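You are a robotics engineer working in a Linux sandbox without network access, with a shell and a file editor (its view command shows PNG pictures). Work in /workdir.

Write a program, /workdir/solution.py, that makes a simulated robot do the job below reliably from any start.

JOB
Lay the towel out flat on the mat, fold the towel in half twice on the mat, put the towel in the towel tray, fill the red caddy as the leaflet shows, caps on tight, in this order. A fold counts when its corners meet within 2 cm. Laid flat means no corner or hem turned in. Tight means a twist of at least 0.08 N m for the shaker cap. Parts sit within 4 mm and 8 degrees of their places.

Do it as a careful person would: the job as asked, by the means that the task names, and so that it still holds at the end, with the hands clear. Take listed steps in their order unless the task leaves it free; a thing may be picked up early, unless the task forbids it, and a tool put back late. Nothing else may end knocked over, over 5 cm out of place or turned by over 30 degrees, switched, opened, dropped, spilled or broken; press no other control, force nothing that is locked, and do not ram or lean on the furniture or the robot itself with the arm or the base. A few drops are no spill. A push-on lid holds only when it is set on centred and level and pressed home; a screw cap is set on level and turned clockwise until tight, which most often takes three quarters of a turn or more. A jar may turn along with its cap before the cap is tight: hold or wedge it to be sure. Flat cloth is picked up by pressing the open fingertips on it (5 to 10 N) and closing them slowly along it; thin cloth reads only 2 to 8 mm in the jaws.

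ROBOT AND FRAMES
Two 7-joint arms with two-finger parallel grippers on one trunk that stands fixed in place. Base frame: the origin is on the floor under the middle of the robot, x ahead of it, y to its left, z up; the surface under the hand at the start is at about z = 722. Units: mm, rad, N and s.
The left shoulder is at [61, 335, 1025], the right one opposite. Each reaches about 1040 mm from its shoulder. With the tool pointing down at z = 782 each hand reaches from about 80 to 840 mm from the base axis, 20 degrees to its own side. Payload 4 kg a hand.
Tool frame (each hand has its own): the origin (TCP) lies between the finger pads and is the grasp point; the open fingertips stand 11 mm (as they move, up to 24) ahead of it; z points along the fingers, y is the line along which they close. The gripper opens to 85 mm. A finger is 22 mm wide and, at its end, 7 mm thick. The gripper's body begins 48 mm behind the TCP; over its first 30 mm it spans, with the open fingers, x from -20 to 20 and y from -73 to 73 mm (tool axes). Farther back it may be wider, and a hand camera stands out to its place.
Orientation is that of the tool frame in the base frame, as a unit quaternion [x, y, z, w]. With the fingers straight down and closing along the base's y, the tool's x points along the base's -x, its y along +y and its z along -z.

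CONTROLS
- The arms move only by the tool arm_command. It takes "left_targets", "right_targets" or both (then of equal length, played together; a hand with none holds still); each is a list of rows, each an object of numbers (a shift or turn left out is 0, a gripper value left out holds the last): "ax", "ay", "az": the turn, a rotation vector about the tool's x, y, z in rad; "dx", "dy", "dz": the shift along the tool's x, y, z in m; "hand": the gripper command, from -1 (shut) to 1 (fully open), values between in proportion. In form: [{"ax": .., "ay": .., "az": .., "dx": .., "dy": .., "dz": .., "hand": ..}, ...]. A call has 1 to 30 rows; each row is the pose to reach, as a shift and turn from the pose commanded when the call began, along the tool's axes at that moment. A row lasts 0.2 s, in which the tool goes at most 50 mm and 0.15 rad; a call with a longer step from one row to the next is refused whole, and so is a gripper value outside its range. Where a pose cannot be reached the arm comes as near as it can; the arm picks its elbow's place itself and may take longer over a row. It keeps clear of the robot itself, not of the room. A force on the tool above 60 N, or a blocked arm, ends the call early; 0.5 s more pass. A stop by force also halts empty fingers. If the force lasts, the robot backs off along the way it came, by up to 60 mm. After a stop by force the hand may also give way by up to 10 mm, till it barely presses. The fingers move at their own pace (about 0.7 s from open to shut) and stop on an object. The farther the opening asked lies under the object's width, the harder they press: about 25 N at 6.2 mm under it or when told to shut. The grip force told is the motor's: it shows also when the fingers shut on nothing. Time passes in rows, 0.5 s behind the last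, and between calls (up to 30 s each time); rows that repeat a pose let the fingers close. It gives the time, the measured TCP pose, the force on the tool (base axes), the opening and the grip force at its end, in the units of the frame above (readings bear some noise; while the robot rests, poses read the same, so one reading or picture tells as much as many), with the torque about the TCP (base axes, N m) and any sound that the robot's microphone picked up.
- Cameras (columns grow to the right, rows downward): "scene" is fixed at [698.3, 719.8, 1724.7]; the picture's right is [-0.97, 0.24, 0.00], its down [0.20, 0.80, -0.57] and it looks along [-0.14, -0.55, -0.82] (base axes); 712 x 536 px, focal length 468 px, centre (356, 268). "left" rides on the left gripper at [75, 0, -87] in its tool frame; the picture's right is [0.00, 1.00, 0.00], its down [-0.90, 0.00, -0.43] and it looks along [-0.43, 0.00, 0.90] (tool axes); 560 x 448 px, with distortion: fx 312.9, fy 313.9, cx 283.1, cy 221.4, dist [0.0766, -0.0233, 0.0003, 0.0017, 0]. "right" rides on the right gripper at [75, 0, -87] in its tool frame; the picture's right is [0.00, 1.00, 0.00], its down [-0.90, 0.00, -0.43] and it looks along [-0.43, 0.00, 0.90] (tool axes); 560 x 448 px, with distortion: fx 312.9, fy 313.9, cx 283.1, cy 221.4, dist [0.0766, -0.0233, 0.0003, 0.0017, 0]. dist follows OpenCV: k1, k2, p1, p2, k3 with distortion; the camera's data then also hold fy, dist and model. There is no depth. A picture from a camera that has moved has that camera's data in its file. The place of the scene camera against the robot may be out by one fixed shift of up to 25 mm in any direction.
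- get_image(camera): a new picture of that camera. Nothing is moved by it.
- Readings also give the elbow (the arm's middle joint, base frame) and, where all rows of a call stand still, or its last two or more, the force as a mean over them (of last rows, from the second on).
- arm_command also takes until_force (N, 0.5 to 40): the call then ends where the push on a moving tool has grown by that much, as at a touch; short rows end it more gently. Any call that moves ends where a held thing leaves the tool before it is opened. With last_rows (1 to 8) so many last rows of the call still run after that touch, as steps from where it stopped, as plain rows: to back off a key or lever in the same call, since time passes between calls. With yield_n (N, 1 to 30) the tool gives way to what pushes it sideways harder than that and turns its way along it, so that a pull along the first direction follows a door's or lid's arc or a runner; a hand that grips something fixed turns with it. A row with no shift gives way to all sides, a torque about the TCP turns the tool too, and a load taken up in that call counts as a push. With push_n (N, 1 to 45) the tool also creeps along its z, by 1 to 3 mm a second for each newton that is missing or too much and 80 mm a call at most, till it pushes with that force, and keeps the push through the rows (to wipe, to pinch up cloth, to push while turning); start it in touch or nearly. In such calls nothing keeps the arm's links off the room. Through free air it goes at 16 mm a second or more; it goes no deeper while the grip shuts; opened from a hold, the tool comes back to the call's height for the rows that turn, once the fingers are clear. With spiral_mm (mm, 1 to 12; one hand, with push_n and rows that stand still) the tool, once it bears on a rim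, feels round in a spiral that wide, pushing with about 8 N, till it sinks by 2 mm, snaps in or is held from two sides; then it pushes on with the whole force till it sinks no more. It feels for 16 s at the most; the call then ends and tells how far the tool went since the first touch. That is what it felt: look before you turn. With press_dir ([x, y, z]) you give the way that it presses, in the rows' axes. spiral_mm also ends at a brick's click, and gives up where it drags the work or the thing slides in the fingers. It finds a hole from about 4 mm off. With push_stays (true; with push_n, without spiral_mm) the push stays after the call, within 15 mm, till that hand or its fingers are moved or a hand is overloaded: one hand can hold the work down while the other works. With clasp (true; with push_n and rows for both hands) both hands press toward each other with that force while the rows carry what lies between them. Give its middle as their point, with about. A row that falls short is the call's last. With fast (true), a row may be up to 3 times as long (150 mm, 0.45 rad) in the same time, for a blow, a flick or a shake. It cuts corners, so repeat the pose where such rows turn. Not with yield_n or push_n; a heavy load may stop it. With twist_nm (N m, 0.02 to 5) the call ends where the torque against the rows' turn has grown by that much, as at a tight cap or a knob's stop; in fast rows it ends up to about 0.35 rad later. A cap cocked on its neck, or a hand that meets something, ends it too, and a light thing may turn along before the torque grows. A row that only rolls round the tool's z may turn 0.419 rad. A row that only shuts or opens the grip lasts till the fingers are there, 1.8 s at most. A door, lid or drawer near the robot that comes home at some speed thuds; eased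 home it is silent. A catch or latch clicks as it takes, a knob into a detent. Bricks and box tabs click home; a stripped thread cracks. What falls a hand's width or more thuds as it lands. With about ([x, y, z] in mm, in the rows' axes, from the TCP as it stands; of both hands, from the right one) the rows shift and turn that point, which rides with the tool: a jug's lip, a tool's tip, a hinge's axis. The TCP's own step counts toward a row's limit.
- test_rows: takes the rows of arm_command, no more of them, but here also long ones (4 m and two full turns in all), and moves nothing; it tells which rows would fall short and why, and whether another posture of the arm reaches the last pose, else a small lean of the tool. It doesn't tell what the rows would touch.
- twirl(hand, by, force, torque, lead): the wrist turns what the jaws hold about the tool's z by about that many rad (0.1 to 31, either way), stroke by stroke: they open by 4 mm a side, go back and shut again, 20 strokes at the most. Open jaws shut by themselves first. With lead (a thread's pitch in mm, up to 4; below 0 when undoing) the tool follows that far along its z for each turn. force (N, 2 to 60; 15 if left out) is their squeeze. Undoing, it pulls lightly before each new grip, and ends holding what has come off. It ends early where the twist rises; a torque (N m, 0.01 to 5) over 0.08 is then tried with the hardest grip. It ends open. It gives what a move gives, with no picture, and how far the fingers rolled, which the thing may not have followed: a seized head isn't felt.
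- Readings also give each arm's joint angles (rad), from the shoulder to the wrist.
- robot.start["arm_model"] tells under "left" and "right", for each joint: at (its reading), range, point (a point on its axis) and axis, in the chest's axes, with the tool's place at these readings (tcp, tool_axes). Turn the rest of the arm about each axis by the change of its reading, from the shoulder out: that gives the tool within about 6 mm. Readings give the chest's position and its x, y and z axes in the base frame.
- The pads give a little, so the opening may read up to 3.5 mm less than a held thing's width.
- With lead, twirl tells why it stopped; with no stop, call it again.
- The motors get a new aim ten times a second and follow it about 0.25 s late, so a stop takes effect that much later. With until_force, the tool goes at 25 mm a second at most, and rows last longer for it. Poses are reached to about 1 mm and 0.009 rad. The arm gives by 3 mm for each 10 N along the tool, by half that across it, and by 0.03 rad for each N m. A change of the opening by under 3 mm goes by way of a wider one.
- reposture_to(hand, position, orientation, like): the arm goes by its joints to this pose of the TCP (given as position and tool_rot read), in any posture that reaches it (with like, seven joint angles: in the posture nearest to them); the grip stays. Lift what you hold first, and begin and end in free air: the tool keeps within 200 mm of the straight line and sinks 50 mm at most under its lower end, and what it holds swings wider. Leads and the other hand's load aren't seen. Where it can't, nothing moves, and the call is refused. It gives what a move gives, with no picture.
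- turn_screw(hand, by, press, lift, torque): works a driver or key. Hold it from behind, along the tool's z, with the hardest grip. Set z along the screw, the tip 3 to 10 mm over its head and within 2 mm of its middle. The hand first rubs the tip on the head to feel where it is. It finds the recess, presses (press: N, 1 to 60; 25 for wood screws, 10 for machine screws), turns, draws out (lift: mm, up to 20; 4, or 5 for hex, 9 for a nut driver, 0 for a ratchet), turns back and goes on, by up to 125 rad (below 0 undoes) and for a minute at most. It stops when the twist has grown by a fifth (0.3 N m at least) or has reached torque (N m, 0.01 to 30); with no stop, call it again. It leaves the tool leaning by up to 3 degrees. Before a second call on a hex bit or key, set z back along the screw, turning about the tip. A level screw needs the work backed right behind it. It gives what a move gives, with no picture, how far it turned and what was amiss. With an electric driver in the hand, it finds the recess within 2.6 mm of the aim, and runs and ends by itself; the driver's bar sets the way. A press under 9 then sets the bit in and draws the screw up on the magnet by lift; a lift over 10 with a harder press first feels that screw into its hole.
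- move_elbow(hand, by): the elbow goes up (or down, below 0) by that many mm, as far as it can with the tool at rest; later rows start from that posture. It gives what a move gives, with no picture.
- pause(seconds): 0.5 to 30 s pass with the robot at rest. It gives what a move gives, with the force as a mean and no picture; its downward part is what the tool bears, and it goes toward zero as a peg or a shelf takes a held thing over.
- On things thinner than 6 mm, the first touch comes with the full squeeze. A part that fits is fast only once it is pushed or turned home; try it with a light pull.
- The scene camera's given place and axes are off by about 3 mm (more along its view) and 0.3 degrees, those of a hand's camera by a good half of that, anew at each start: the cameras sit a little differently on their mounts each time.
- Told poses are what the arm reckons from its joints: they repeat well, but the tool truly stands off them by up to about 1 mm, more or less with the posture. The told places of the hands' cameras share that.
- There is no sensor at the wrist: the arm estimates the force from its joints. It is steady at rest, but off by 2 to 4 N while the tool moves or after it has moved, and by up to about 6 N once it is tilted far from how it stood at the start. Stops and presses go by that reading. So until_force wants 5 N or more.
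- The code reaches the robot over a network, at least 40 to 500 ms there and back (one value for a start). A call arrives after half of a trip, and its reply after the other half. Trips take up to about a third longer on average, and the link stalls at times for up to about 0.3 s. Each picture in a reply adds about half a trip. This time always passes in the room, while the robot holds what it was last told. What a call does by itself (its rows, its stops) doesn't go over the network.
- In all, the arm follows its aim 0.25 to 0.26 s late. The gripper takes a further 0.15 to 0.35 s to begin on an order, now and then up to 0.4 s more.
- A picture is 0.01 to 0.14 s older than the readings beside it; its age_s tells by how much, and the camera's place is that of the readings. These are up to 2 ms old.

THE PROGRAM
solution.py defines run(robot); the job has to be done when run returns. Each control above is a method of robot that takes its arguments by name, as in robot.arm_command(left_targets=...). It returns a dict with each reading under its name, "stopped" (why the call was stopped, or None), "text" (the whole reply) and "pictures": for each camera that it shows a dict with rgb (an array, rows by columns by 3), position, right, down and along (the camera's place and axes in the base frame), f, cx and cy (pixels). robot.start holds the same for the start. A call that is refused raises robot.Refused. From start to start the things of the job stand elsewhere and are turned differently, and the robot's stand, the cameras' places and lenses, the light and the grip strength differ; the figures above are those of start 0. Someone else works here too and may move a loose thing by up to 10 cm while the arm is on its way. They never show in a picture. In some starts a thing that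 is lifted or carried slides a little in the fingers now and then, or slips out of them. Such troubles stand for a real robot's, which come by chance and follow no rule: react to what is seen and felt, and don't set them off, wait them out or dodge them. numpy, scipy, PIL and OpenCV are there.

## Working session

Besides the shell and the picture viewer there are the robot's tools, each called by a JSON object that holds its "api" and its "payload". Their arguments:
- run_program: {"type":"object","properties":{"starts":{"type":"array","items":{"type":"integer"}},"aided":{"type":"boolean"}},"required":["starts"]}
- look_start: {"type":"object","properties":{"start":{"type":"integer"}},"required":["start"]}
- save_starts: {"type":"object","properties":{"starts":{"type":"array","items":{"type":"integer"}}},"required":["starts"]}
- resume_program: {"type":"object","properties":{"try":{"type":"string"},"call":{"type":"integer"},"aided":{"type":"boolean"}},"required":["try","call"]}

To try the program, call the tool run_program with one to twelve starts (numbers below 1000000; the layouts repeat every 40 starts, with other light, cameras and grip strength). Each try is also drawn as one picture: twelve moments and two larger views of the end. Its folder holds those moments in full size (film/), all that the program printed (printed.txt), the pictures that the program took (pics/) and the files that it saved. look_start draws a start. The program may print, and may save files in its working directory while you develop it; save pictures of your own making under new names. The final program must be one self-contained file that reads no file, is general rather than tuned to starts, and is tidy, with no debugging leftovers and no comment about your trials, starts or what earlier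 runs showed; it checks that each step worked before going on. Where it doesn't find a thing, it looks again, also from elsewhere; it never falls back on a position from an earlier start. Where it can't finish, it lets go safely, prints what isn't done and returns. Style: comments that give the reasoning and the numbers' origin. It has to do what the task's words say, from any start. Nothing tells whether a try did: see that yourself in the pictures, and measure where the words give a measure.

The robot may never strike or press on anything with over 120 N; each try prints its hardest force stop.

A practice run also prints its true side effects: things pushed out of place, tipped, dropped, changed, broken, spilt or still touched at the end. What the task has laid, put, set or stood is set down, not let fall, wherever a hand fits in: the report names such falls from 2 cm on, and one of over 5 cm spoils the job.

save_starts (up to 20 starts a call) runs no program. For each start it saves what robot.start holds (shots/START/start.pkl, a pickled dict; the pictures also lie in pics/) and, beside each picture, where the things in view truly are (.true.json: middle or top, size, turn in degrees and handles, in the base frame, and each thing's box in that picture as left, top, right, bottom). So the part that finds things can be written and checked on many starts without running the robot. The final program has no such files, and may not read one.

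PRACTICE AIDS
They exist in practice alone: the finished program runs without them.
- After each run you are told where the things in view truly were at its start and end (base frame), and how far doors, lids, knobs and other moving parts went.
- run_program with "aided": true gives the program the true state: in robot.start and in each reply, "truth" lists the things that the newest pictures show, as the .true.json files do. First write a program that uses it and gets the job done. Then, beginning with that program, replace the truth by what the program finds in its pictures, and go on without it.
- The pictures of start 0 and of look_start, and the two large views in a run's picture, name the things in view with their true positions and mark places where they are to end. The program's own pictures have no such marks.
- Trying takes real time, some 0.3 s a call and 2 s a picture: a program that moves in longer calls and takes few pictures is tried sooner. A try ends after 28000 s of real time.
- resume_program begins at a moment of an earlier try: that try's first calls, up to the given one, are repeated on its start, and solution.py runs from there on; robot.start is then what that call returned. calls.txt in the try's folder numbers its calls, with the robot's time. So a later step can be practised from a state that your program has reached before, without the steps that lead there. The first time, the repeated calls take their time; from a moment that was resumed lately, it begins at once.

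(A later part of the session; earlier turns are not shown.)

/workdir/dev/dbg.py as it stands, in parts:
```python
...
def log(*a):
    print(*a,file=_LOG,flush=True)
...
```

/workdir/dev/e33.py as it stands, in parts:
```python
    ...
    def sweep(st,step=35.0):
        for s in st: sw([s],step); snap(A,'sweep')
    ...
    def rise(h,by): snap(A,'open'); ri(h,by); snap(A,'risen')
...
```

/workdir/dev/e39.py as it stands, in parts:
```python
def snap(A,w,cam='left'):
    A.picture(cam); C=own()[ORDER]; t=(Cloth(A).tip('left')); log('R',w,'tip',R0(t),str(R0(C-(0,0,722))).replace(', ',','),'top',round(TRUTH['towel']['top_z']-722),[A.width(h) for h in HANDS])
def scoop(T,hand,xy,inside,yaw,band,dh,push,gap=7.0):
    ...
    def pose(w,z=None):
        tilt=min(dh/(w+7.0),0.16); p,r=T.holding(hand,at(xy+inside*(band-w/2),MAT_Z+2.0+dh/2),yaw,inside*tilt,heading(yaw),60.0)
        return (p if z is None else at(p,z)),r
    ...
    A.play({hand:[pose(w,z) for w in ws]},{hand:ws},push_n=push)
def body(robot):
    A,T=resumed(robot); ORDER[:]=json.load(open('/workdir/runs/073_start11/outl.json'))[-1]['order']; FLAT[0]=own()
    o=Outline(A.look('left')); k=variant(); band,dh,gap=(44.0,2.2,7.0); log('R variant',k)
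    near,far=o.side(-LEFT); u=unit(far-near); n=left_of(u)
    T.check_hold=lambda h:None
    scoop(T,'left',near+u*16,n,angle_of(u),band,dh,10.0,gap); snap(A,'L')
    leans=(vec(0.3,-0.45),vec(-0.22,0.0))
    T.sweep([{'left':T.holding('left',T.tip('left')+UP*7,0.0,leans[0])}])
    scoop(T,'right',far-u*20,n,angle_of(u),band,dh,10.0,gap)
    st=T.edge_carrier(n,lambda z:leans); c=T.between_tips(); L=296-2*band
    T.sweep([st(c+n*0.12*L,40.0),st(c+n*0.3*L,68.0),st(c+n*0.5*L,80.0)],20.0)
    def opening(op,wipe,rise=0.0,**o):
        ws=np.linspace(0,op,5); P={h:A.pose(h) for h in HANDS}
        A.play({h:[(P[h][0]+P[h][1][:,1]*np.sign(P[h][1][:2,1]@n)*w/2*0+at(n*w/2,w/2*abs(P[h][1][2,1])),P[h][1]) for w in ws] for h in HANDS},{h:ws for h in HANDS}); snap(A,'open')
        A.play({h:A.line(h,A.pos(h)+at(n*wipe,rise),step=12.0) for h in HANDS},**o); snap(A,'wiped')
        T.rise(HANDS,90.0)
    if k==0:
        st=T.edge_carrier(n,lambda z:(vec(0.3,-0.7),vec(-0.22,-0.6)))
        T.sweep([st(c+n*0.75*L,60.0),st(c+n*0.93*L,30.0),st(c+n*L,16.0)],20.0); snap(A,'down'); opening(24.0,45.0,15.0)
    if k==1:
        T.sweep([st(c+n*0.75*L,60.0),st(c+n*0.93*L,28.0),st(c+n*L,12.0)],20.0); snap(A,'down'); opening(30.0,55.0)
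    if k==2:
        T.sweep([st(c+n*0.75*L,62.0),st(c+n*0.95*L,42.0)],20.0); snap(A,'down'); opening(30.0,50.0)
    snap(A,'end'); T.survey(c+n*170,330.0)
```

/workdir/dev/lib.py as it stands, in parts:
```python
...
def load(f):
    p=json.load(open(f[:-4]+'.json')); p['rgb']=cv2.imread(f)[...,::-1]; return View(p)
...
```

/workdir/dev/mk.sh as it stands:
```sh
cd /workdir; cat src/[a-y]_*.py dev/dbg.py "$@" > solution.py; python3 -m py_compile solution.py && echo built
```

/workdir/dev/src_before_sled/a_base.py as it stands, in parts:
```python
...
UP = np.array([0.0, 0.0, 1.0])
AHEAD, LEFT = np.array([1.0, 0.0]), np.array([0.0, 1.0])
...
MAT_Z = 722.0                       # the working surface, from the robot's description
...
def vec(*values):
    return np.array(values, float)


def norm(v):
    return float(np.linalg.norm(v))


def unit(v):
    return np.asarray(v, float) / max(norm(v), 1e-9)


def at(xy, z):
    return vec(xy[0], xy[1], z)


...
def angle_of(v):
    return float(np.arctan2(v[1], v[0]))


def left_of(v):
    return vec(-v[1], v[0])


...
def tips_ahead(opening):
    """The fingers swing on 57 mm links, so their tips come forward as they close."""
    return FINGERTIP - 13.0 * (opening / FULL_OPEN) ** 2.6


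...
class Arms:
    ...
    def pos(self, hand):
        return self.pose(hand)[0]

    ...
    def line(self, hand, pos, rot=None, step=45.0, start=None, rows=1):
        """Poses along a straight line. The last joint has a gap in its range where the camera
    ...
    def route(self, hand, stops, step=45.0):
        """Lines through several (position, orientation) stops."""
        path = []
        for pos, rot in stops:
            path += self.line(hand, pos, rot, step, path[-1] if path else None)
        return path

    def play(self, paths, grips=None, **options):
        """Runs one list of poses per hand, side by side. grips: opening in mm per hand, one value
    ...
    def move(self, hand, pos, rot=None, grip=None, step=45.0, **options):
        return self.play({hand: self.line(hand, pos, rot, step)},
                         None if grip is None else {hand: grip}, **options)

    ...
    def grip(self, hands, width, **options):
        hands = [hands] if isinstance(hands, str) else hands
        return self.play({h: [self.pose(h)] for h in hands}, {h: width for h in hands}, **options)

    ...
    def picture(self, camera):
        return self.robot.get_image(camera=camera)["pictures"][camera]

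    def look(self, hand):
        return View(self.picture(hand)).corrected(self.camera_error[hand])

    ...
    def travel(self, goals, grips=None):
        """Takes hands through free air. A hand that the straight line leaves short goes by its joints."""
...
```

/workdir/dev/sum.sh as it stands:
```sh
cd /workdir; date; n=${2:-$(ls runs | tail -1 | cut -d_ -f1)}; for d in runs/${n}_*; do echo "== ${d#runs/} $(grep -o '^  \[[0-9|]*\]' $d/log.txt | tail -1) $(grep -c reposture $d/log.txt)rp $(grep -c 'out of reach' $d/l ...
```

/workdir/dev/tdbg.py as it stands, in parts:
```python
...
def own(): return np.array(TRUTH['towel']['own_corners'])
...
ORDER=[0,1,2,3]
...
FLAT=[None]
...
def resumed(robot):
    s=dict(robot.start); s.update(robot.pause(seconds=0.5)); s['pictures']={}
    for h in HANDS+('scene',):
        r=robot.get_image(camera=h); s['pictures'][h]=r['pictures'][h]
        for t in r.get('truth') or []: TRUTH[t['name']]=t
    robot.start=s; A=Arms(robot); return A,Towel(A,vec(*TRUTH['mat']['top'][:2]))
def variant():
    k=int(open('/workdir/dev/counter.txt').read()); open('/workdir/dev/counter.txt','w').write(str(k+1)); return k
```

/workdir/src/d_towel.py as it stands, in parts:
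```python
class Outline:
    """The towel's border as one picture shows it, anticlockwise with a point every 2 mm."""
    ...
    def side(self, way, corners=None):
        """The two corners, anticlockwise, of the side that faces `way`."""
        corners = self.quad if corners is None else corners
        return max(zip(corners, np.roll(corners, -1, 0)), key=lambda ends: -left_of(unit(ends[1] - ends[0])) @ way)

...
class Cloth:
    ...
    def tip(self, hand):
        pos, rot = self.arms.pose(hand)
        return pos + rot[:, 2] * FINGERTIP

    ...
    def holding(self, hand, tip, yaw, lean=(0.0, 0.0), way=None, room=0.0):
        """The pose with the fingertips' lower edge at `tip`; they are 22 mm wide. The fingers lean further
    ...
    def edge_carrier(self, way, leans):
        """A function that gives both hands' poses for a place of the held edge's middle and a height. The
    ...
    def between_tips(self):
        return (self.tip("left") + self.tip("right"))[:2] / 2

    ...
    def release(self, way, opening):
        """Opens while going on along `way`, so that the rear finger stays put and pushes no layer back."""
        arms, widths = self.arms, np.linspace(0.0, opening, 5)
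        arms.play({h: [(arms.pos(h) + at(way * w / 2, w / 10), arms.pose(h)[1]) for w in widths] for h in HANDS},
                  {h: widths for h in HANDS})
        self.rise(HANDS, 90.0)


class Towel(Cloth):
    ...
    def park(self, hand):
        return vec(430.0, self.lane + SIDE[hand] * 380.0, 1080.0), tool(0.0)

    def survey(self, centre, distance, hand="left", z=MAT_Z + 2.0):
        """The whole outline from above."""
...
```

View /tmp/m.png

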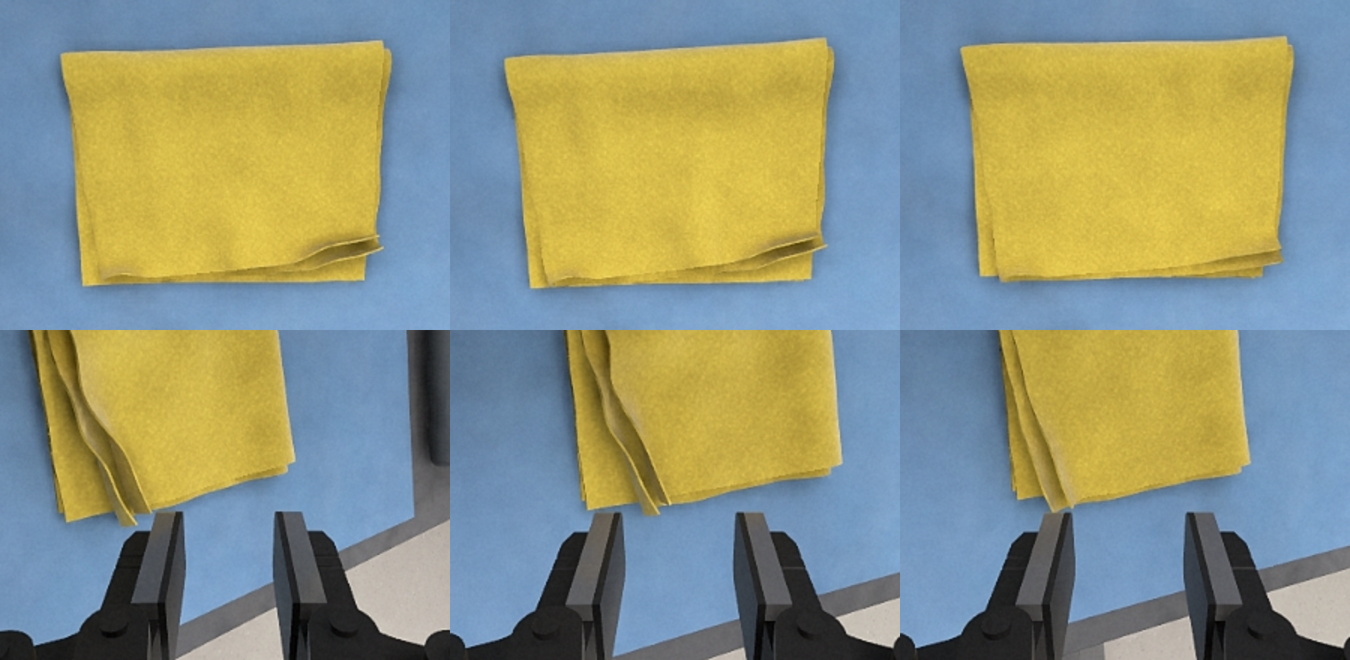

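```bash
cd /workdir; python3 - <<'E'
s=open('dev/e39.py').read()
i=s.index('    if k==0:')
s=s[:i]+'''    T.sweep([st(c+n*0.75*L,62.0),st(c+n*0.95*L,36.0)],20.0); T.release(n,40.0); snap(A,'rel')
    e=near+n*296+u*12
    def P(xy,z): return T.holding('left',at(xy,MAT_Z+z),angle_of(u))
    A.travel({'right':T.park('right'),'left':P(e-n*65,60)},{'left':0.0})
    if k==0:
        A.play({'left':A.route('left',[P(e-n*60,9),P(e-n*30,7),P(e+n*8,6)],10.0)}); snap(A,'wiped')
    if k==1:
        A.play({'left':A.route('left',[P(e-n*60,12),P(e-n*25,12),P(e-n*12,8)],10.0)}); snap(A,'wiped')
        for d in (12,30):
            A.move('left',*P(e-n*d,14)); A.move('left',*P(e-n*d,5),step=4.0); A.play({'left':[A.pose('left')]*6},push_n=8.0); A.move('left',*P(e-n*d,14));snap(A,'pressed')
    if k==2:
        A.play({'left':A.route('left',[P(e-n*55,12),P(e-n*50,4)],10.0)})
        A.play({'left':[A.pose('left')]*3+A.line('left',A.pos('left')+at(n*50,0),step=10.0)},push_n=3.0); snap(A,'wiped')
    T.rise(['left'],60.0)
    snap(A,'end'); T.survey(c+n*170,330.0)
'''
open('dev/e40.py','w').write(s)
E
echo 0 > dev/counter.txt; bash dev/mk.sh dev/tdbg.py dev/e40.py
```

```text
built
```

{"api": "resume_program", "payload": {"try": "073_start11", "call": 109, "aided": true}}

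```text
start 11: the program ran to its end; ended at 316 s after 28 calls; force stops 0; side effects: none; picture: runs/090_start11/film.png
truly, at the start (base frame, mm): towel middle [863.0, 188.0, 739.0], its own corners [[804.0, 228.0, 723.0], [902.0, 251.0, 723.0], [947.0, 176.0, 742.0], [773.0, 44.0, 723.0]], 32% lying open; mat top [650.0, 5.0, 722.0], turned -90.0 degrees; tray top [560.0, -390.0, 724.0], turned -90.0 degrees; spill kit caddy middle [519.0, 466.0, 736.0], turned 103.0 degrees; absorber bottle middle [742.0, 518.0, 757.0], turned -65.0 degrees; eyewash bottle middle [848.0, 284.0, 757.0], turned -98.0 degrees; bag roll middle [770.0, 390.0, 755.0], turned -46.0 degrees; test strip tube middle [666.0, 463.0, 750.0], turned 137.0 degrees; hazard tape middle [600.0, 139.0, 731.0], turned -51.0 degrees; glove pack middle [704.0, 329.0, 750.0], turned -14.0 degrees; shaker cap middle [668.0, 522.0, 727.0], turned -147.0 degrees; dust cap middle [436.0, 205.0, 732.0], turned -81.0 degrees
truly, at the end (base frame, mm): towel middle [554.0, -10.0, 726.0], its own corners [[462.0, 64.0, 726.0], [460.0, 59.0, 739.0], [461.0, 55.0, 738.0], [467.0, 66.0, 723.0]], 26% lying open; mat top [650.0, 5.0, 722.0], turned -90.0 degrees; tray top [560.0, -390.0, 724.0], turned -90.0 degrees; spill kit caddy middle [519.0, 466.0, 736.0], turned 103.0 degrees; absorber bottle middle [742.0, 518.0, 757.0], turned -65.0 degrees; eyewash bottle middle [848.0, 284.0, 757.0], turned -98.0 degrees; bag roll middle [770.0, 390.0, 755.0], turned -46.0 degrees; test strip tube middle [666.0, 463.0, 750.0], turned 137.0 degrees; hazard tape middle [600.0, 139.0, 731.0], turned -51.0 degrees; glove pack middle [704.0, 329.0, 750.0], turned -14.0 degrees; shaker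 cap middle [668.0, 522.0, 727.0], turned -147.0 degrees; dust cap middle [436.0, 205.0, 732.0], turned -81.0 degrees; towel tray middle [560.0, -390.0, 735.0], turned -90.0 degrees; lockout padlock middle [490.0, -743.0, 755.0], turned -8.0 degrees
```

{"api": "resume_program", "payload": {"try": "073_start11", "call": 109, "aided": true}}

```text
start 11: the program ran to its end; ended at 325 s after 37 calls; force stops 0; side effects: none; picture: runs/091_start11/film.png
truly, at the start (base frame, mm): towel middle [863.0, 188.0, 739.0], its own corners [[804.0, 228.0, 723.0], [902.0, 251.0, 723.0], [947.0, 176.0, 742.0], [773.0, 44.0, 723.0]], 32% lying open; mat top [650.0, 5.0, 722.0], turned -90.0 degrees; tray top [560.0, -390.0, 724.0], turned -90.0 degrees; spill kit caddy middle [519.0, 466.0, 736.0], turned 103.0 degrees; absorber bottle middle [742.0, 518.0, 757.0], turned -65.0 degrees; eyewash bottle middle [848.0, 284.0, 757.0], turned -98.0 degrees; bag roll middle [770.0, 390.0, 755.0], turned -46.0 degrees; test strip tube middle [666.0, 463.0, 750.0], turned 137.0 degrees; hazard tape middle [600.0, 139.0, 731.0], turned -51.0 degrees; glove pack middle [704.0, 329.0, 750.0], turned -14.0 degrees; shaker cap middle [668.0, 522.0, 727.0], turned -147.0 degrees; dust cap middle [436.0, 205.0, 732.0], turned -81.0 degrees
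truly, at the end (base frame, mm): towel middle [552.0, -15.0, 726.0], its own corners [[458.0, 59.0, 726.0], [453.0, 47.0, 739.0], [454.0, 40.0, 738.0], [463.0, 61.0, 723.0]], 27% lying open; mat top [650.0, 5.0, 722.0], turned -90.0 degrees; tray top [560.0, -390.0, 724.0], turned -90.0 degrees; spill kit caddy middle [519.0, 466.0, 736.0], turned 103.0 degrees; absorber bottle middle [742.0, 518.0, 757.0], turned -65.0 degrees; eyewash bottle middle [848.0, 284.0, 757.0], turned -98.0 degrees; bag roll middle [770.0, 390.0, 755.0], turned -46.0 degrees; test strip tube middle [666.0, 463.0, 750.0], turned 137.0 degrees; hazard tape middle [600.0, 139.0, 731.0], turned -51.0 degrees; glove pack middle [704.0, 329.0, 750.0], turned -14.0 degrees; shaker cap middle [668.0, 522.0, 727.0], turned -147.0 degrees; dust cap middle [436.0, 205.0, 732.0], turned -81.0 degrees; towel tray middle [560.0, -390.0, 735.0], turned -90.0 degrees; lockout padlock middle [490.0, -743.0, 755.0], turned -8.0 degrees
```

{"api": "resume_program", "payload": {"try": "073_start11", "call": 109, "aided": true}}

```text
start 11: the program ran to its end; ended at 313 s after 28 calls; force stops 0; side effects: none; picture: runs/092_start11/film.png
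truly, at the start (base frame, mm): towel middle [863.0, 188.0, 739.0], its own corners [[804.0, 228.0, 723.0], [902.0, 251.0, 723.0], [947.0, 176.0, 742.0], [773.0, 44.0, 723.0]], 32% lying open; mat top [650.0, 5.0, 722.0], turned -90.0 degrees; tray top [560.0, -390.0, 724.0], turned -90.0 degrees; spill kit caddy middle [519.0, 466.0, 736.0], turned 103.0 degrees; absorber bottle middle [742.0, 518.0, 757.0], turned -65.0 degrees; eyewash bottle middle [848.0, 284.0, 757.0], turned -98.0 degrees; bag roll middle [770.0, 390.0, 755.0], turned -46.0 degrees; test strip tube middle [666.0, 463.0, 750.0], turned 137.0 degrees; hazard tape middle [600.0, 139.0, 731.0], turned -51.0 degrees; glove pack middle [704.0, 329.0, 750.0], turned -14.0 degrees; shaker cap middle [668.0, 522.0, 727.0], turned -147.0 degrees; dust cap middle [436.0, 205.0, 732.0], turned -81.0 degrees
truly, at the end (base frame, mm): towel middle [548.0, 28.0, 726.0], its own corners [[466.0, 114.0, 726.0], [465.0, 101.0, 746.0], [463.0, 91.0, 746.0], [470.0, 114.0, 723.0]], 26% lying open; mat top [650.0, 5.0, 722.0], turned -90.0 degrees; tray top [560.0, -390.0, 724.0], turned -90.0 degrees; spill kit caddy middle [519.0, 466.0, 736.0], turned 103.0 degrees; absorber bottle middle [742.0, 518.0, 757.0], turned -65.0 degrees; eyewash bottle middle [848.0, 284.0, 757.0], turned -98.0 degrees; bag roll middle [770.0, 390.0, 755.0], turned -46.0 degrees; test strip tube middle [666.0, 463.0, 750.0], turned 137.0 degrees; hazard tape middle [600.0, 139.0, 731.0], turned -51.0 degrees; glove pack middle [704.0, 329.0, 750.0], turned -14.0 degrees; shaker cap middle [668.0, 522.0, 727.0], turned -147.0 degrees; dust cap middle [436.0, 205.0, 732.0], turned -81.0 degrees; towel tray middle [560.0, -390.0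, 735.0], turned -90.0 degrees; lockout padlock middle [490.0, -743.0, 755.0], turned -8.0 degrees
```

```bash
cd /workdir; for n in 090 091 092; do bash dev/sum.sh '^R' $n 200; done
```

```text
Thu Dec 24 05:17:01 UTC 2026
== 090_start11   [313|92] 0rp 0oor
R variant 0
R L tip [474,-198,723] [[460,-201,6],[465,-201,1],[458,58,1],[453,56,3]] top 19 [7.8,85.1]
R rel tip [472,23,854] [[463,44,26],[464,33,27],[465,62,1],[461,60,4]] top 27 [39.6,40.0]
R wiped tip [465,64,729] [[460,65,4],[461,60,6],[467,66,1],[462,64,2]] top 18 [0.0,40.0]
R end tip [465,65,788] [[460,59,17],[461,55,16],[467,66,1],[462,64,4]] top 18 [0.0,40.0]
R seen 330 [201,204,151,150] 20 [[-2,-2],[-2,-6],[4,5],[0,3]] dz 16 top 18
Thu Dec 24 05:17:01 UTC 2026
== 091_start11   [324|101] 0rp 0oor
R variant 1
R L tip [474,-198,724] [[459,-202,5],[464,-201,1],[458,58,1],[453,56,3]] top 21 [7.8,85.1]
R rel tip [471,22,855] [[455,41,22],[458,32,23],[463,61,1],[459,59,4]] top 23 [40.3,40.0]
R wiped tip [466,45,730] [[453,52,8],[455,44,7],[463,61,1],[459,59,5]] top 20 [0.0,40.0]
R pressed tip [466,45,732] [[453,51,10],[455,43,9],[463,61,1],[459,59,5]] top 20 [0.0,40.0]
R pressed tip [465,27,731] [[453,48,16],[454,42,12],[463,61,1],[458,59,4]] top 20 [0.0,40.0]
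R end tip [466,27,792] [[453,47,17],[454,40,16],[463,61,1],[458,59,4]] top 20 [0.0,40.0]
R seen 330 [207,203,149,153] 27 [[-4,-5],[-3,-12],[6,9],[1,7]] dz 16 top 20
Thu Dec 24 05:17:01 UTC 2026
== 092_start11   [312|95] 0rp 0oor
R variant 2
R L tip [474,-198,724] [[459,-202,5],[464,-201,1],[458,58,1],[453,56,3]] top 21 [7.8,85.1]
R rel tip [470,22,856] [[461,48,24],[461,34,26],[464,62,1],[459,60,4]] top 26 [40.3,39.6]
R wiped tip [465,56,727] [[464,99,24],[462,87,24],[470,113,1],[464,112,4]] top 24 [0.0,39.6]
R end tip [465,57,786] [[465,101,24],[463,91,24],[470,114,1],[466,114,4]] top 24 [0.0,39.6]
R seen 330 [202,202,150,151] 33 [[-1,-4],[-3,-14],[4,9],[0,9]] dz 23 top 24
```

```bash
cd /workdir; python3 - <<'E'
s=open('dev/e40.py').read()
i=s.index("    A.travel({'right':T.park")
s=s[:i]+'''    op=0.0 if k==2 else 34.0
    A.travel({'right':T.park('right'),'left':P(e-n*(60+op/2),60)},{'left':op})
    if k==2:
        e=e+u*14; A.play({'left':A.route('left',[P(e-n*60,9),P(e-n*30,7),P(e+n*8,6)],10.0)}); snap(A,'wiped')
    else:
        e=e-n*(op/2+6); dz=24-tips_ahead(op)
        A.play({'left':A.route('left',[P(e-n*48,9-dz),P(e-n*25,7-dz),P(e,6-dz)],10.0)}); snap(A,'wiped')
        lo=(20.0,26.0)[k]; ws=np.r_[op,op,op,op,np.linspace(op,lo,3),lo,lo,lo,np.linspace(lo,op,3),op,op,op]
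        A.play({'left':[A.pose('left')]*len(ws)},{'left':ws},push_n=5.0); snap(A,'ironed')
    T.rise(['left'],60.0)
    snap(A,'end'); T.survey(c+n*170,330.0)
'''
s=s.replace("near+u*16,n","near+u*(40 if k==2 else 16),n").replace("vec(0.3,-0.45),vec(-0.22,0.0)","vec(0.3+0.15*(k==2),-0.45),vec(-0.22,0.0)")
open('dev/e41.py','w').write(s)
E
echo 0 > dev/counter.txt; bash dev/mk.sh dev/tdbg.py dev/e41.py
```

```text
built
```

{"api": "resume_program", "payload": {"try": "073_start11", "call": 109, "aided": true}}

```text
start 11: the program ran to its end; ended at 317 s after 29 calls; force stops 0; side effects: none; picture: runs/093_start11/film.png
truly, at the start (base frame, mm): towel middle [863.0, 188.0, 739.0], its own corners [[804.0, 228.0, 723.0], [902.0, 251.0, 723.0], [947.0, 176.0, 742.0], [773.0, 44.0, 723.0]], 32% lying open; mat top [650.0, 5.0, 722.0], turned -90.0 degrees; tray top [560.0, -390.0, 724.0], turned -90.0 degrees; spill kit caddy middle [519.0, 466.0, 736.0], turned 103.0 degrees; absorber bottle middle [742.0, 518.0, 757.0], turned -65.0 degrees; eyewash bottle middle [848.0, 284.0, 757.0], turned -98.0 degrees; bag roll middle [770.0, 390.0, 755.0], turned -46.0 degrees; test strip tube middle [666.0, 463.0, 750.0], turned 137.0 degrees; hazard tape middle [600.0, 139.0, 731.0], turned -51.0 degrees; glove pack middle [704.0, 329.0, 750.0], turned -14.0 degrees; shaker cap middle [668.0, 522.0, 727.0], turned -147.0 degrees; dust cap middle [436.0, 205.0, 732.0], turned -81.0 degrees
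truly, at the end (base frame, mm): towel middle [549.0, 11.0, 726.0], its own corners [[466.0, 96.0, 726.0], [462.0, 83.0, 742.0], [460.0, 77.0, 741.0], [471.0, 97.0, 723.0]], 26% lying open; mat top [650.0, 5.0, 722.0], turned -90.0 degrees; tray top [560.0, -390.0, 724.0], turned -90.0 degrees; spill kit caddy middle [519.0, 466.0, 736.0], turned 103.0 degrees; absorber bottle middle [742.0, 518.0, 757.0], turned -65.0 degrees; eyewash bottle middle [848.0, 284.0, 757.0], turned -98.0 degrees; bag roll middle [770.0, 390.0, 755.0], turned -46.0 degrees; test strip tube middle [666.0, 463.0, 750.0], turned 137.0 degrees; hazard tape middle [600.0, 139.0, 731.0], turned -51.0 degrees; glove pack middle [704.0, 329.0, 750.0], turned -14.0 degrees; shaker cap middle [668.0, 522.0, 727.0], turned -147.0 degrees; dust cap middle [436.0, 205.0, 732.0], turned -81.0 degrees; towel tray middle [560.0, -390.0, 735.0], turned -90.0 degrees; lockout padlock middle [490.0, -743.0, 755.0], turned -8.0 degrees
```

{"api": "resume_program", "payload": {"try": "073_start11", "call": 109, "aided": true}}

```text
start 11: the program ran to its end; ended at 317 s after 29 calls; force stops 0; side effects: none; picture: runs/094_start11/film.png
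truly, at the start (base frame, mm): towel middle [863.0, 188.0, 739.0], its own corners [[804.0, 228.0, 723.0], [902.0, 251.0, 723.0], [947.0, 176.0, 742.0], [773.0, 44.0, 723.0]], 32% lying open; mat top [650.0, 5.0, 722.0], turned -90.0 degrees; tray top [560.0, -390.0, 724.0], turned -90.0 degrees; spill kit caddy middle [519.0, 466.0, 736.0], turned 103.0 degrees; absorber bottle middle [742.0, 518.0, 757.0], turned -65.0 degrees; eyewash bottle middle [848.0, 284.0, 757.0], turned -98.0 degrees; bag roll middle [770.0, 390.0, 755.0], turned -46.0 degrees; test strip tube middle [666.0, 463.0, 750.0], turned 137.0 degrees; hazard tape middle [600.0, 139.0, 731.0], turned -51.0 degrees; glove pack middle [704.0, 329.0, 750.0], turned -14.0 degrees; shaker cap middle [668.0, 522.0, 727.0], turned -147.0 degrees; dust cap middle [436.0, 205.0, 732.0], turned -81.0 degrees
truly, at the end (base frame, mm): towel middle [550.0, 6.0, 726.0], its own corners [[469.0, 94.0, 726.0], [463.0, 77.0, 743.0], [463.0, 74.0, 742.0], [474.0, 95.0, 723.0]], 27% lying open; mat top [650.0, 5.0, 722.0], turned -90.0 degrees; tray top [560.0, -390.0, 724.0], turned -90.0 degrees; spill kit caddy middle [519.0, 466.0, 736.0], turned 103.0 degrees; absorber bottle middle [742.0, 518.0, 757.0], turned -65.0 degrees; eyewash bottle middle [848.0, 284.0, 757.0], turned -98.0 degrees; bag roll middle [770.0, 390.0, 755.0], turned -46.0 degrees; test strip tube middle [666.0, 463.0, 750.0], turned 137.0 degrees; hazard tape middle [600.0, 139.0, 731.0], turned -51.0 degrees; glove pack middle [704.0, 329.0, 750.0], turned -14.0 degrees; shaker cap middle [668.0, 522.0, 727.0], turned -147.0 degrees; dust cap middle [436.0, 205.0, 732.0], turned -81.0 degrees; towel tray middle [560.0, -390.0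, 735.0], turned -90.0 degrees; lockout padlock middle [490.0, -743.0, 755.0], turned -8.0 degrees
```

{"api": "resume_program", "payload": {"try": "073_start11", "call": 109, "aided": true}}

```text
start 11: the program ran to its end; ended at 317 s after 28 calls; force stops 0; side effects: none; picture: runs/095_start11/film.png
truly, at the start (base frame, mm): towel middle [863.0, 188.0, 739.0], its own corners [[804.0, 228.0, 723.0], [902.0, 251.0, 723.0], [947.0, 176.0, 742.0], [773.0, 44.0, 723.0]], 32% lying open; mat top [650.0, 5.0, 722.0], turned -90.0 degrees; tray top [560.0, -390.0, 724.0], turned -90.0 degrees; spill kit caddy middle [519.0, 466.0, 736.0], turned 103.0 degrees; absorber bottle middle [742.0, 518.0, 757.0], turned -65.0 degrees; eyewash bottle middle [848.0, 284.0, 757.0], turned -98.0 degrees; bag roll middle [770.0, 390.0, 755.0], turned -46.0 degrees; test strip tube middle [666.0, 463.0, 750.0], turned 137.0 degrees; hazard tape middle [600.0, 139.0, 731.0], turned -51.0 degrees; glove pack middle [704.0, 329.0, 750.0], turned -14.0 degrees; shaker cap middle [668.0, 522.0, 727.0], turned -147.0 degrees; dust cap middle [436.0, 205.0, 732.0], turned -81.0 degrees
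truly, at the end (base frame, mm): towel middle [538.0, 8.0, 727.0], its own corners [[457.0, 98.0, 725.0], [454.0, 87.0, 741.0], [449.0, 73.0, 738.0], [465.0, 102.0, 723.0]], 27% lying open; mat top [650.0, 5.0, 722.0], turned -90.0 degrees; tray top [560.0, -390.0, 724.0], turned -90.0 degrees; spill kit caddy middle [519.0, 466.0, 736.0], turned 103.0 degrees; absorber bottle middle [742.0, 518.0, 757.0], turned -65.0 degrees; eyewash bottle middle [848.0, 284.0, 757.0], turned -98.0 degrees; bag roll middle [770.0, 390.0, 755.0], turned -46.0 degrees; test strip tube middle [666.0, 463.0, 750.0], turned 137.0 degrees; hazard tape middle [600.0, 139.0, 731.0], turned -51.0 degrees; glove pack middle [704.0, 329.0, 750.0], turned -14.0 degrees; shaker cap middle [668.0, 522.0, 727.0], turned -147.0 degrees; dust cap middle [436.0, 205.0, 732.0], turned -81.0 degrees; towel tray middle [560.0, -390.0, 735.0], turned -90.0 degrees; lockout padlock middle [490.0, -743.0, 755.0], turned -8.0 degrees
```

```bash
cd /workdir; for n in 093 094 095; do bash dev/sum.sh '^R' $n 200; done
```

```text
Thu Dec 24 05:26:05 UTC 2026
== 093_start11   [316|113] 0rp 0oor
R variant 0
R L tip [474,-199,724] [[459,-202,6],[465,-202,1],[456,56,1],[452,54,3]] top 20 [7.8,85.1]
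R rel tip [472,22,855] [[457,43,24],[460,32,25],[464,61,1],[459,60,4]] top 25 [40.0,40.0]
R wiped tip [466,35,727] [[461,82,21],[460,79,18],[470,97,1],[465,96,5]] top 21 [34.0,40.0]
R ironed tip [466,34,726] [[461,84,18],[459,77,15],[471,97,1],[466,96,6]] top 19 [33.7,40.0]
R end tip [466,35,783] [[462,83,20],[460,77,19],[471,97,1],[466,96,4]] top 20 [33.7,40.0]
R seen 330 [207,198,150,151] 29 [[-3,-5],[-5,-11],[6,9],[1,8]] dz 19 top 20
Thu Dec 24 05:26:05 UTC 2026
== 094_start11   [316|97] 0rp 0oor
R variant 1
R L tip [474,-198,724] [[459,-202,5],[464,-201,1],[458,58,1],[453,56,3]] top 21 [7.8,85.1]
R rel tip [471,22,855] [[455,41,22],[458,32,23],[463,61,1],[459,59,4]] top 23 [40.3,40.0]
R wiped tip [466,34,727] [[461,79,18],[461,75,17],[473,94,1],[468,93,5]] top 19 [34.4,40.0]
R ironed tip [467,34,726] [[461,80,16],[462,76,14],[473,95,1],[468,93,7]] top 19 [33.7,40.0]
R end tip [467,34,784] [[463,77,21],[463,74,20],[474,95,1],[469,94,4]] top 21 [33.7,40.0]
R seen 330 [207,200,150,152] 30 [[-4,-8],[-4,-11],[7,10],[2,9]] dz 20 top 21
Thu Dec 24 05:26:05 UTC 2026
== 095_start11   [314|125] 0rp 0oor
R variant 2
R L tip [498,-200,724] [[465,-212,7],[465,-203,1],[455,54,1],[448,49,3]] top 25 [5.5,85.1]
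R rel tip [496,22,856] [[451,45,25],[453,18,26],[457,67,1],[450,62,3]] top 26 [40.0,40.3]
R wiped tip [479,65,728] [[454,91,14],[449,77,8],[465,102,1],[457,99,4]] top 20 [0.0,40.3]
R end tip [480,65,788] [[454,87,19],[449,73,16],[465,102,1],[457,98,3]] top 20 [0.0,40.3]
R seen 330 [203,206,149,158] 36 [[-2,-3],[-7,-17],[9,12],[1,8]] dz 18 top 20
```

```bash
cd /workdir; python3 - <<'E'
s=open('dev/e40.py').read()
i=s.index("    A.travel({'right':T.park")
s=s[:i]+'''    if k==0:
        op=34.0; e=e-n*(op/2+7); dz=24-tips_ahead(op)
        A.travel({'right':T.park('right'),'left':P(e-n*48,60)},{'left':op})
        A.play({'left':A.route('left',[P(e-n*48,15-dz),P(e-n*25,12-dz),P(e,10-dz)],10.0)}); snap(A,'wiped')
        A.move('left',*P(e,4-dz),step=3.0)
        lo=20.0; ws=np.r_[op,op,op,op,np.linspace(op,lo,3),lo,lo,lo,np.linspace(lo,op,3),op,op,op]
        A.play({'left':[A.pose('left')]*len(ws)},{'left':ws},push_n=5.0); snap(A,'ironed')
    else:
        e=e+u*3; b=e-n*24
        def Q(xy,z,l): return T.holding('left',at(xy,MAT_Z+z),angle_of(u),-n*l)
        A.travel({'right':T.park('right'),'left':Q(b,60,0.2)},{'left':44.0})
        A.move('left',*Q(b,12,0.2),step=15.0); A.grip('left',0.0); snap(A,'regrasp')
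        back,up=((45,50),(70,50))[k-1]
        T.sweep([{'left':Q(b-n*back*0.3,up*0.7,0.5)},{'left':Q(b-n*back,up,0.7)}],15.0); snap(A,'back')
        T.sweep([{'left':Q(b-n*back*0.3,up*0.7,0.7)},{'left':Q(b+n*3,16,0.7)}],15.0); snap(A,'down')
        p,r=A.pose('left'); A.play({'left':[(p+at(n*w*0.5,w*0.33),r) for w in (5,10,15,20)]+[(p+at(n*(10+d),7+d*0.4),r) for d in (12,24,36)]},{'left':[5,10,15,20]})
    T.rise(['left'],60.0)
    snap(A,'end'); T.survey(c+n*170,330.0)
'''
open('dev/e42.py','w').write(s)
E
echo 0 > dev/counter.txt; bash dev/mk.sh dev/tdbg.py dev/e42.py
```

```text
built
```

{"api": "resume_program", "payload": {"try": "073_start11", "call": 109, "aided": true}}

```text
start 11: the program ran to its end; ended at 318 s after 30 calls; force stops 0; side effects: none; picture: runs/096_start11/film.png
truly, at the start (base frame, mm): towel middle [863.0, 188.0, 739.0], its own corners [[804.0, 228.0, 723.0], [902.0, 251.0, 723.0], [947.0, 176.0, 742.0], [773.0, 44.0, 723.0]], 32% lying open; mat top [650.0, 5.0, 722.0], turned -90.0 degrees; tray top [560.0, -390.0, 724.0], turned -90.0 degrees; spill kit caddy middle [519.0, 466.0, 736.0], turned 103.0 degrees; absorber bottle middle [742.0, 518.0, 757.0], turned -65.0 degrees; eyewash bottle middle [848.0, 284.0, 757.0], turned -98.0 degrees; bag roll middle [770.0, 390.0, 755.0], turned -46.0 degrees; test strip tube middle [666.0, 463.0, 750.0], turned 137.0 degrees; hazard tape middle [600.0, 139.0, 731.0], turned -51.0 degrees; glove pack middle [704.0, 329.0, 750.0], turned -14.0 degrees; shaker cap middle [668.0, 522.0, 727.0], turned -147.0 degrees; dust cap middle [436.0, 205.0, 732.0], turned -81.0 degrees
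truly, at the end (base frame, mm): towel middle [552.0, -14.0, 726.0], its own corners [[459.0, 57.0, 726.0], [451.0, 50.0, 731.0], [451.0, 40.0, 738.0], [464.0, 59.0, 723.0]], 27% lying open; mat top [650.0, 5.0, 722.0], turned -90.0 degrees; tray top [560.0, -390.0, 724.0], turned -90.0 degrees; spill kit caddy middle [519.0, 466.0, 736.0], turned 103.0 degrees; absorber bottle middle [742.0, 518.0, 757.0], turned -65.0 degrees; eyewash bottle middle [848.0, 284.0, 757.0], turned -98.0 degrees; bag roll middle [770.0, 390.0, 755.0], turned -46.0 degrees; test strip tube middle [666.0, 463.0, 750.0], turned 137.0 degrees; hazard tape middle [600.0, 139.0, 731.0], turned -51.0 degrees; glove pack middle [704.0, 329.0, 750.0], turned -14.0 degrees; shaker cap middle [668.0, 522.0, 727.0], turned -147.0 degrees; dust cap middle [436.0, 205.0, 732.0], turned -81.0 degrees; towel tray middle [560.0, -390.0, 735.0], turned -90.0 degrees; lockout padlock middle [490.0, -743.0, 755.0], turned -8.0 degrees
```

{"api": "resume_program", "payload": {"try": "073_start11", "call": 109, "aided": true}}

```text
start 11: the program ran to its end; ended at 324 s after 34 calls; force stops 0; side effects: none; picture: runs/097_start11/film.png
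truly, at the start (base frame, mm): towel middle [863.0, 188.0, 739.0], its own corners [[804.0, 228.0, 723.0], [902.0, 251.0, 723.0], [947.0, 176.0, 742.0], [773.0, 44.0, 723.0]], 32% lying open; mat top [650.0, 5.0, 722.0], turned -90.0 degrees; tray top [560.0, -390.0, 724.0], turned -90.0 degrees; spill kit caddy middle [519.0, 466.0, 736.0], turned 103.0 degrees; absorber bottle middle [742.0, 518.0, 757.0], turned -65.0 degrees; eyewash bottle middle [848.0, 284.0, 757.0], turned -98.0 degrees; bag roll middle [770.0, 390.0, 755.0], turned -46.0 degrees; test strip tube middle [666.0, 463.0, 750.0], turned 137.0 degrees; hazard tape middle [600.0, 139.0, 731.0], turned -51.0 degrees; glove pack middle [704.0, 329.0, 750.0], turned -14.0 degrees; shaker cap middle [668.0, 522.0, 727.0], turned -147.0 degrees; dust cap middle [436.0, 205.0, 732.0], turned -81.0 degrees
truly, at the end (base frame, mm): towel middle [544.0, -13.0, 726.0], its own corners [[456.0, 68.0, 725.0], [448.0, 54.0, 737.0], [446.0, 44.0, 735.0], [461.0, 69.0, 723.0]], 27% lying open; mat top [650.0, 5.0, 722.0], turned -90.0 degrees; tray top [560.0, -390.0, 724.0], turned -90.0 degrees; spill kit caddy middle [519.0, 466.0, 736.0], turned 103.0 degrees; absorber bottle middle [742.0, 518.0, 757.0], turned -65.0 degrees; eyewash bottle middle [848.0, 284.0, 757.0], turned -98.0 degrees; bag roll middle [770.0, 390.0, 755.0], turned -46.0 degrees; test strip tube middle [666.0, 463.0, 750.0], turned 137.0 degrees; hazard tape middle [600.0, 139.0, 731.0], turned -51.0 degrees; glove pack middle [704.0, 329.0, 750.0], turned -14.0 degrees; shaker cap middle [668.0, 522.0, 727.0], turned -147.0 degrees; dust cap middle [436.0, 205.0, 732.0], turned -81.0 degrees; towel tray middle [560.0, -390.0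, 735.0], turned -90.0 degrees; lockout padlock middle [490.0, -743.0, 755.0], turned -8.0 degrees
```

```bash
cd /workdir; for n in 096 097; do bash dev/sum.sh '^R' $n 200; done
```

```text
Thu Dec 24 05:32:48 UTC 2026
== 096_start11   [318|99] 0rp 0oor
R variant 0
R L tip [474,-198,724] [[459,-202,5],[464,-201,1],[458,58,1],[453,56,3]] top 21 [7.8,85.1]
R rel tip [471,22,855] [[453,43,21],[456,34,22],[465,62,1],[460,60,4]] top 22 [40.3,40.0]
R wiped tip [467,33,731] [[451,53,9],[453,40,17],[465,62,1],[460,60,5]] top 18 [34.4,40.0]
R ironed tip [466,33,725] [[453,48,12],[454,37,19],[464,57,1],[459,55,2]] top 19 [34.4,40.0]
R end tip [466,33,783] [[451,50,9],[451,40,16],[464,59,1],[459,57,4]] top 18 [34.0,40.0]
R seen 330 [211,202,152,150] 27 [[-5,-2],[-5,-12],[8,8],[3,6]] dz 15 top 18
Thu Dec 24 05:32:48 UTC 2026
== 097_start11   [320|129] 0rp 0oor
R variant 1
R L tip [475,-196,724] [[460,-199,5],[464,-199,1],[457,57,1],[453,55,3]] top 22 [5.9,85.1]
R rel tip [471,21,855] [[455,39,27],[456,27,27],[459,62,1],[454,60,3]] top 27 [40.0,40.0]
R regrasp tip [470,32,736] [[456,36,30],[456,34,27],[462,65,1],[458,60,17]] top 30 [2.2,40.0]
R back tip [469,-12,770] [[455,-1,59],[455,-3,58],[459,64,1],[453,62,3]] top 59 [2.2,40.0]
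R down tip [469,36,737] [[455,47,27],[455,45,26],[462,68,1],[456,67,5]] top 27 [2.2,40.0]
R end tip [468,83,819] [[448,54,15],[446,44,13],[461,69,1],[456,68,3]] top 19 [20.0,40.0]
R seen 330 [213,202,149,156] 32 [[-5,-5],[-7,-15],[8,10],[3,9]] dz 14 top 19
```

```bash
cd /workdir; cat dev/arms.py; python3 - <<'E'
s=open('dev/e39.py').read()
i=s.index("def body")
s=s[:i]+'''def body(robot):
    A,T=resumed(robot); ORDER[:]=json.load(open('/workdir/runs/073_start11/outl.json'))[-1]['order']; FLAT[0]=own()
    o=Outline(A.look('left')); k=variant(); band,dh,gap=(44.0,2.2,7.0); log('R variant',k)
    far,near=o.side(LEFT); u=unit(far-near); n=-left_of(u)
    T.check_hold=lambda h:None
    scoop(T,'left',near+u*16,n,angle_of(u),band,dh,10.0,gap); snap(A,'L')
    leans=(vec(0.3,-0.45),vec(-0.22,0.0))
    T.sweep([{'left':T.holding('left',T.tip('left')+UP*7,0.0,leans[0])}])
    scoop(T,'right',far-u*20,n,angle_of(u),band,dh,10.0,gap); snap(A,'R')
    st=T.edge_carrier(LEFT,lambda z:leans); c=T.between_tips(); H=296-band; e=vec(c[0],0.0)
    T.sweep([st(c-LEFT*15,60.0,0.0),st(c-LEFT*80,H-40,0.5),st(e,H+22)],30.0); snap(A,'hung')
    T.sweep([st(e-LEFT*5,H+5),st(e-LEFT*55,H-30),st(e-LEFT*(150+15*k),H-105),st(e-LEFT*(175+30*k),H-125)],25.0); snap(A,'laid'); A.picture('right'); A.picture('scene')
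    C=own()[ORDER]; b=C[np.argsort(C[:,2])[:2],:2].mean(0); t=vec(b[0]+16+(norm(T.tip('left')-T.tip('right')))/2,b[1]-band+14); c=T.between_tips()
    T.sweep([st(c+(t-c)*0.45,92.0),st(c+(t-c)*0.8,52.0),st(c+(t-c)*0.95,22.0),st(t,9.0)],20.0); snap(A,'down')
    T.release(LEFT,44.0)
    snap(A,'end'); T.survey(t-LEFT*40,330.0)
'''
open('dev/e43.py','w').write(s)
E
echo 0 > dev/counter.txt; bash dev/mk.sh dev/tdbg.py dev/e43.py
```

```text
from lib import *
S=start(0); K={h:Kinematics(S,h) for h in HANDS}
def chain(h,pos,rot):
    k=K[h]; e=k.elbow(pos,rot); w=k.wrist(pos,rot)
    if e is None: return None
    t=np.linspace(0,1,25)[:,None]
    return np.vstack([a+(b-a)*t for a,b in ((k.shoulder,e),(e,w),(w,pos-rot[:,2]*130))])
def gap(P):
    a,b=(chain(h,*P[h]) for h in HANDS)
    return round(float(np.linalg.norm(a[:,None]-b,axis=2).min()))
class FA: kin=K
C=Cloth(FA)
built
```

{"api": "resume_program", "payload": {"try": "073_start11", "call": 109, "aided": true}}

```text
start 11: the program ran to its end; ended at 310 s after 29 calls; force stops 0; side effects: none; picture: runs/098_start11/film.png
truly, at the start (base frame, mm): towel middle [863.0, 188.0, 739.0], its own corners [[804.0, 228.0, 723.0], [902.0, 251.0, 723.0], [947.0, 176.0, 742.0], [773.0, 44.0, 723.0]], 32% lying open; mat top [650.0, 5.0, 722.0], turned -90.0 degrees; tray top [560.0, -390.0, 724.0], turned -90.0 degrees; spill kit caddy middle [519.0, 466.0, 736.0], turned 103.0 degrees; absorber bottle middle [742.0, 518.0, 757.0], turned -65.0 degrees; eyewash bottle middle [848.0, 284.0, 757.0], turned -98.0 degrees; bag roll middle [770.0, 390.0, 755.0], turned -46.0 degrees; test strip tube middle [666.0, 463.0, 750.0], turned 137.0 degrees; hazard tape middle [600.0, 139.0,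 731.0], turned -51.0 degrees; glove pack middle [704.0, 329.0, 750.0], turned -14.0 degrees; shaker cap middle [668.0, 522.0, 727.0], turned -147.0 degrees; dust cap middle [436.0, 205.0, 732.0], turned -81.0 degrees
truly, at the end (base frame, mm): towel middle [557.0, -77.0, 728.0], its own corners [[465.0, -12.0, 723.0], [442.0, -48.0, 726.0], [483.0, 20.0, 723.0], [466.0, -28.0, 723.0]], 29% lying open; mat top [650.0, 5.0, 722.0], turned -90.0 degrees; tray top [560.0, -390.0, 724.0], turned -90.0 degrees; spill kit caddy middle [519.0, 466.0, 736.0], turned 103.0 degrees; absorber bottle middle [742.0, 518.0, 757.0], turned -65.0 degrees; eyewash bottle middle [848.0, 284.0, 757.0], turned -98.0 degrees; bag roll middle [770.0, 390.0, 755.0], turned -46.0 degrees; test strip tube middle [666.0, 463.0, 750.0], turned 137.0 degrees; hazard tape middle [600.0, 139.0, 731.0], turned -51.0 degrees; glove pack middle [704.0, 329.0, 750.0], turned -14.0 degrees; shaker cap middle [668.0, 522.0, 727.0], turned -147.0 degrees; dust cap middle [436.0, 205.0, 732.0], turned -81.0 degrees; towel tray middle [560.0, -390.0, 735.0], turned -90.0 degrees; lockout padlock middle [490.0, -743.0, 755.0], turned -8.0 degrees
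```

```bash
cd /workdir; bash dev/sum.sh '^R|stopped|reach' 098 200; python3 - <<'E'
from PIL import Image
import glob
f=sorted(glob.glob('runs/098_start11/pics/*.png'))[-8:]
print(f)
W=Image.new('RGB',(1600,640))
for i,m in enumerate(f): W.paste(Image.open(m).resize((400,320)),(400*(i%4),320*(i//4)))
W.save('/tmp/m.png')
E
```

```text
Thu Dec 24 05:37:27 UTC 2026
== 098_start11   [309|114] 0rp 0oor
R variant 0
R L tip [476,15,724] [[457,-231,1],[461,-233,1],[463,18,2],[461,20,14]] top 28 [7.8,85.1]
R R tip [474,14,729] [[466,-233,1],[470,-235,1],[461,16,2],[456,22,12]] top 29 [7.0,4.8]
R hung tip [474,0,998] [[457,-4,37],[460,-6,7],[462,2,272],[457,8,281]] top 298 [7.0,4.4]
R laid tip [474,-175,853] [[442,-48,4],[482,19,1],[462,-173,126],[457,-167,136]] top 157 [7.0,4.4]
R down tip [477,-45,735] [[442,-48,4],[482,20,1],[465,-42,8],[460,-36,18]] top 36 [7.0,4.4]
R end tip [477,-22,830] [[442,-48,4],[483,20,1],[466,-28,1],[465,-12,1]] top 24 [44.0,43.7]
R seen 330 [196,220,146,195] 79 [[-22,-31],[19,37],[2,-11],[1,5]] dz 3 top 24
['runs/098_start11/pics/159_left.png', 'runs/098_start11/pics/161_left.png', 'runs/098_start11/pics/164_left.png', 'runs/098_start11/pics/165_right.png', 'runs/098_start11/pics/166_scene.png', 'runs/098_start11/pics/168_left.png', 'runs/098_start11/pics/171_left.png', 'runs/098_start11/pics/173_left.png']
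```

View /tmp/m.png

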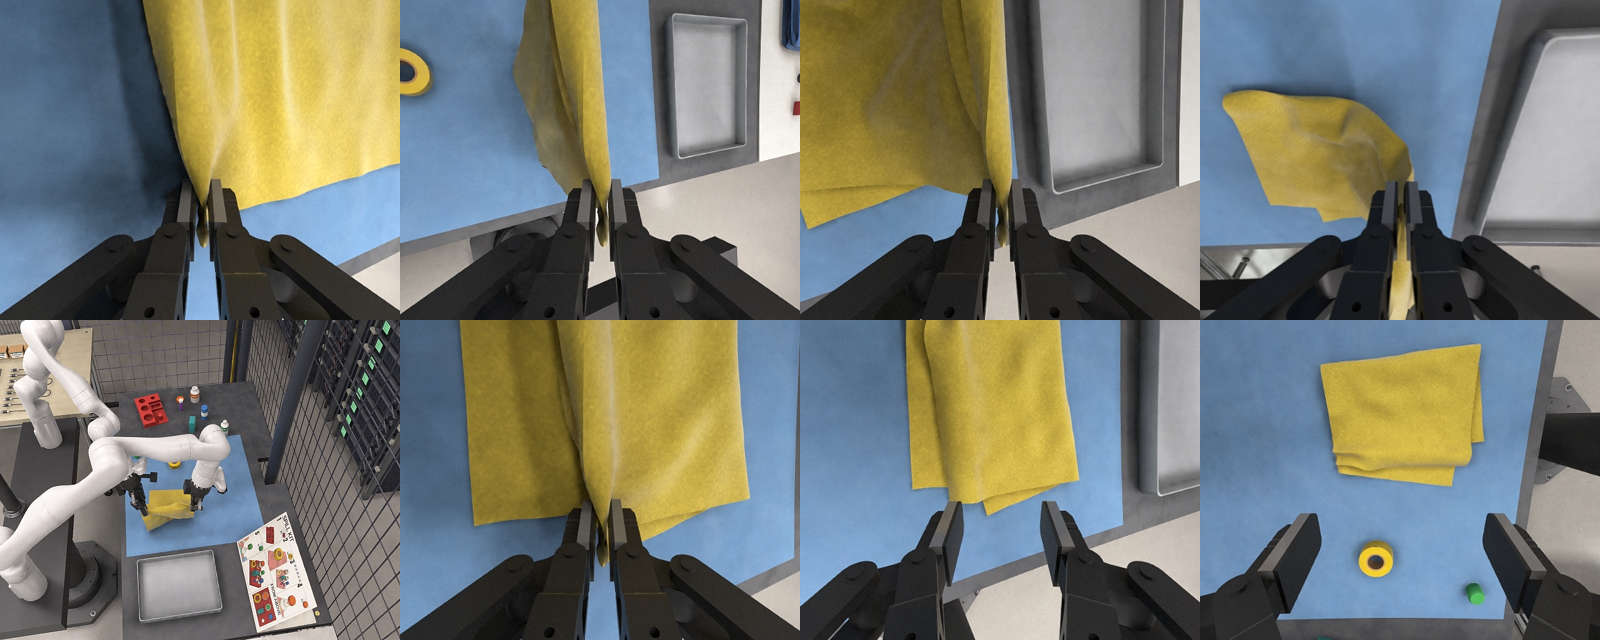

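```bash
cd /workdir; python3 - <<'E'
s=open('dev/e40.py').read()
i=s.index("    T.sweep([st(c+n*0.75*L,62.0)")
s=s[:i]+'''    T.sweep([st(c+n*0.75*L+u*3,62.0),st(c+n*L+u*6,30.0)],20.0); T.release(n,40.0); snap(A,'rel')
    e=near+n*296+u*14; b=e-n*20
    def Q(xy,z,l): return T.holding('left',at(xy,MAT_Z+z),angle_of(u),-n*l)
    A.travel({'right':T.park('right'),'left':Q(b,60,0.15)},{'left':44.0})
    A.move('left',*Q(b,13,0.15),step=15.0); A.grip('left',0.0); snap(A,'regrasp')
    back,up,l=((80,45,0.8),(60,60,1.1))[k]
    T.sweep([{'left':Q(b-n*back*0.3,up*0.8,0.5)},{'left':Q(b-n*back,up,l)}],15.0); snap(A,'back')
    T.sweep([{'left':Q(b-n*back*0.3,up*0.8,0.8)},{'left':Q(b+n*3,20,0.75)}],15.0); snap(A,'down')
    p,r=A.pose('left'); A.play({'left':[(p+at(n*w*0.3,w*0.1),r) for w in (5,10,15,20)]+[(p+at(n*(6+d),2+d*0.3),r) for d in (12,24,36)]},{'left':[5,10,15,20]})
    T.rise(['left'],60.0)
    snap(A,'end'); T.survey(c+n*170,330.0)
'''
open('dev/e44.py','w').write(s)
E
echo 0 > dev/counter.txt; bash dev/mk.sh dev/tdbg.py dev/e44.py
```

```text
built
```

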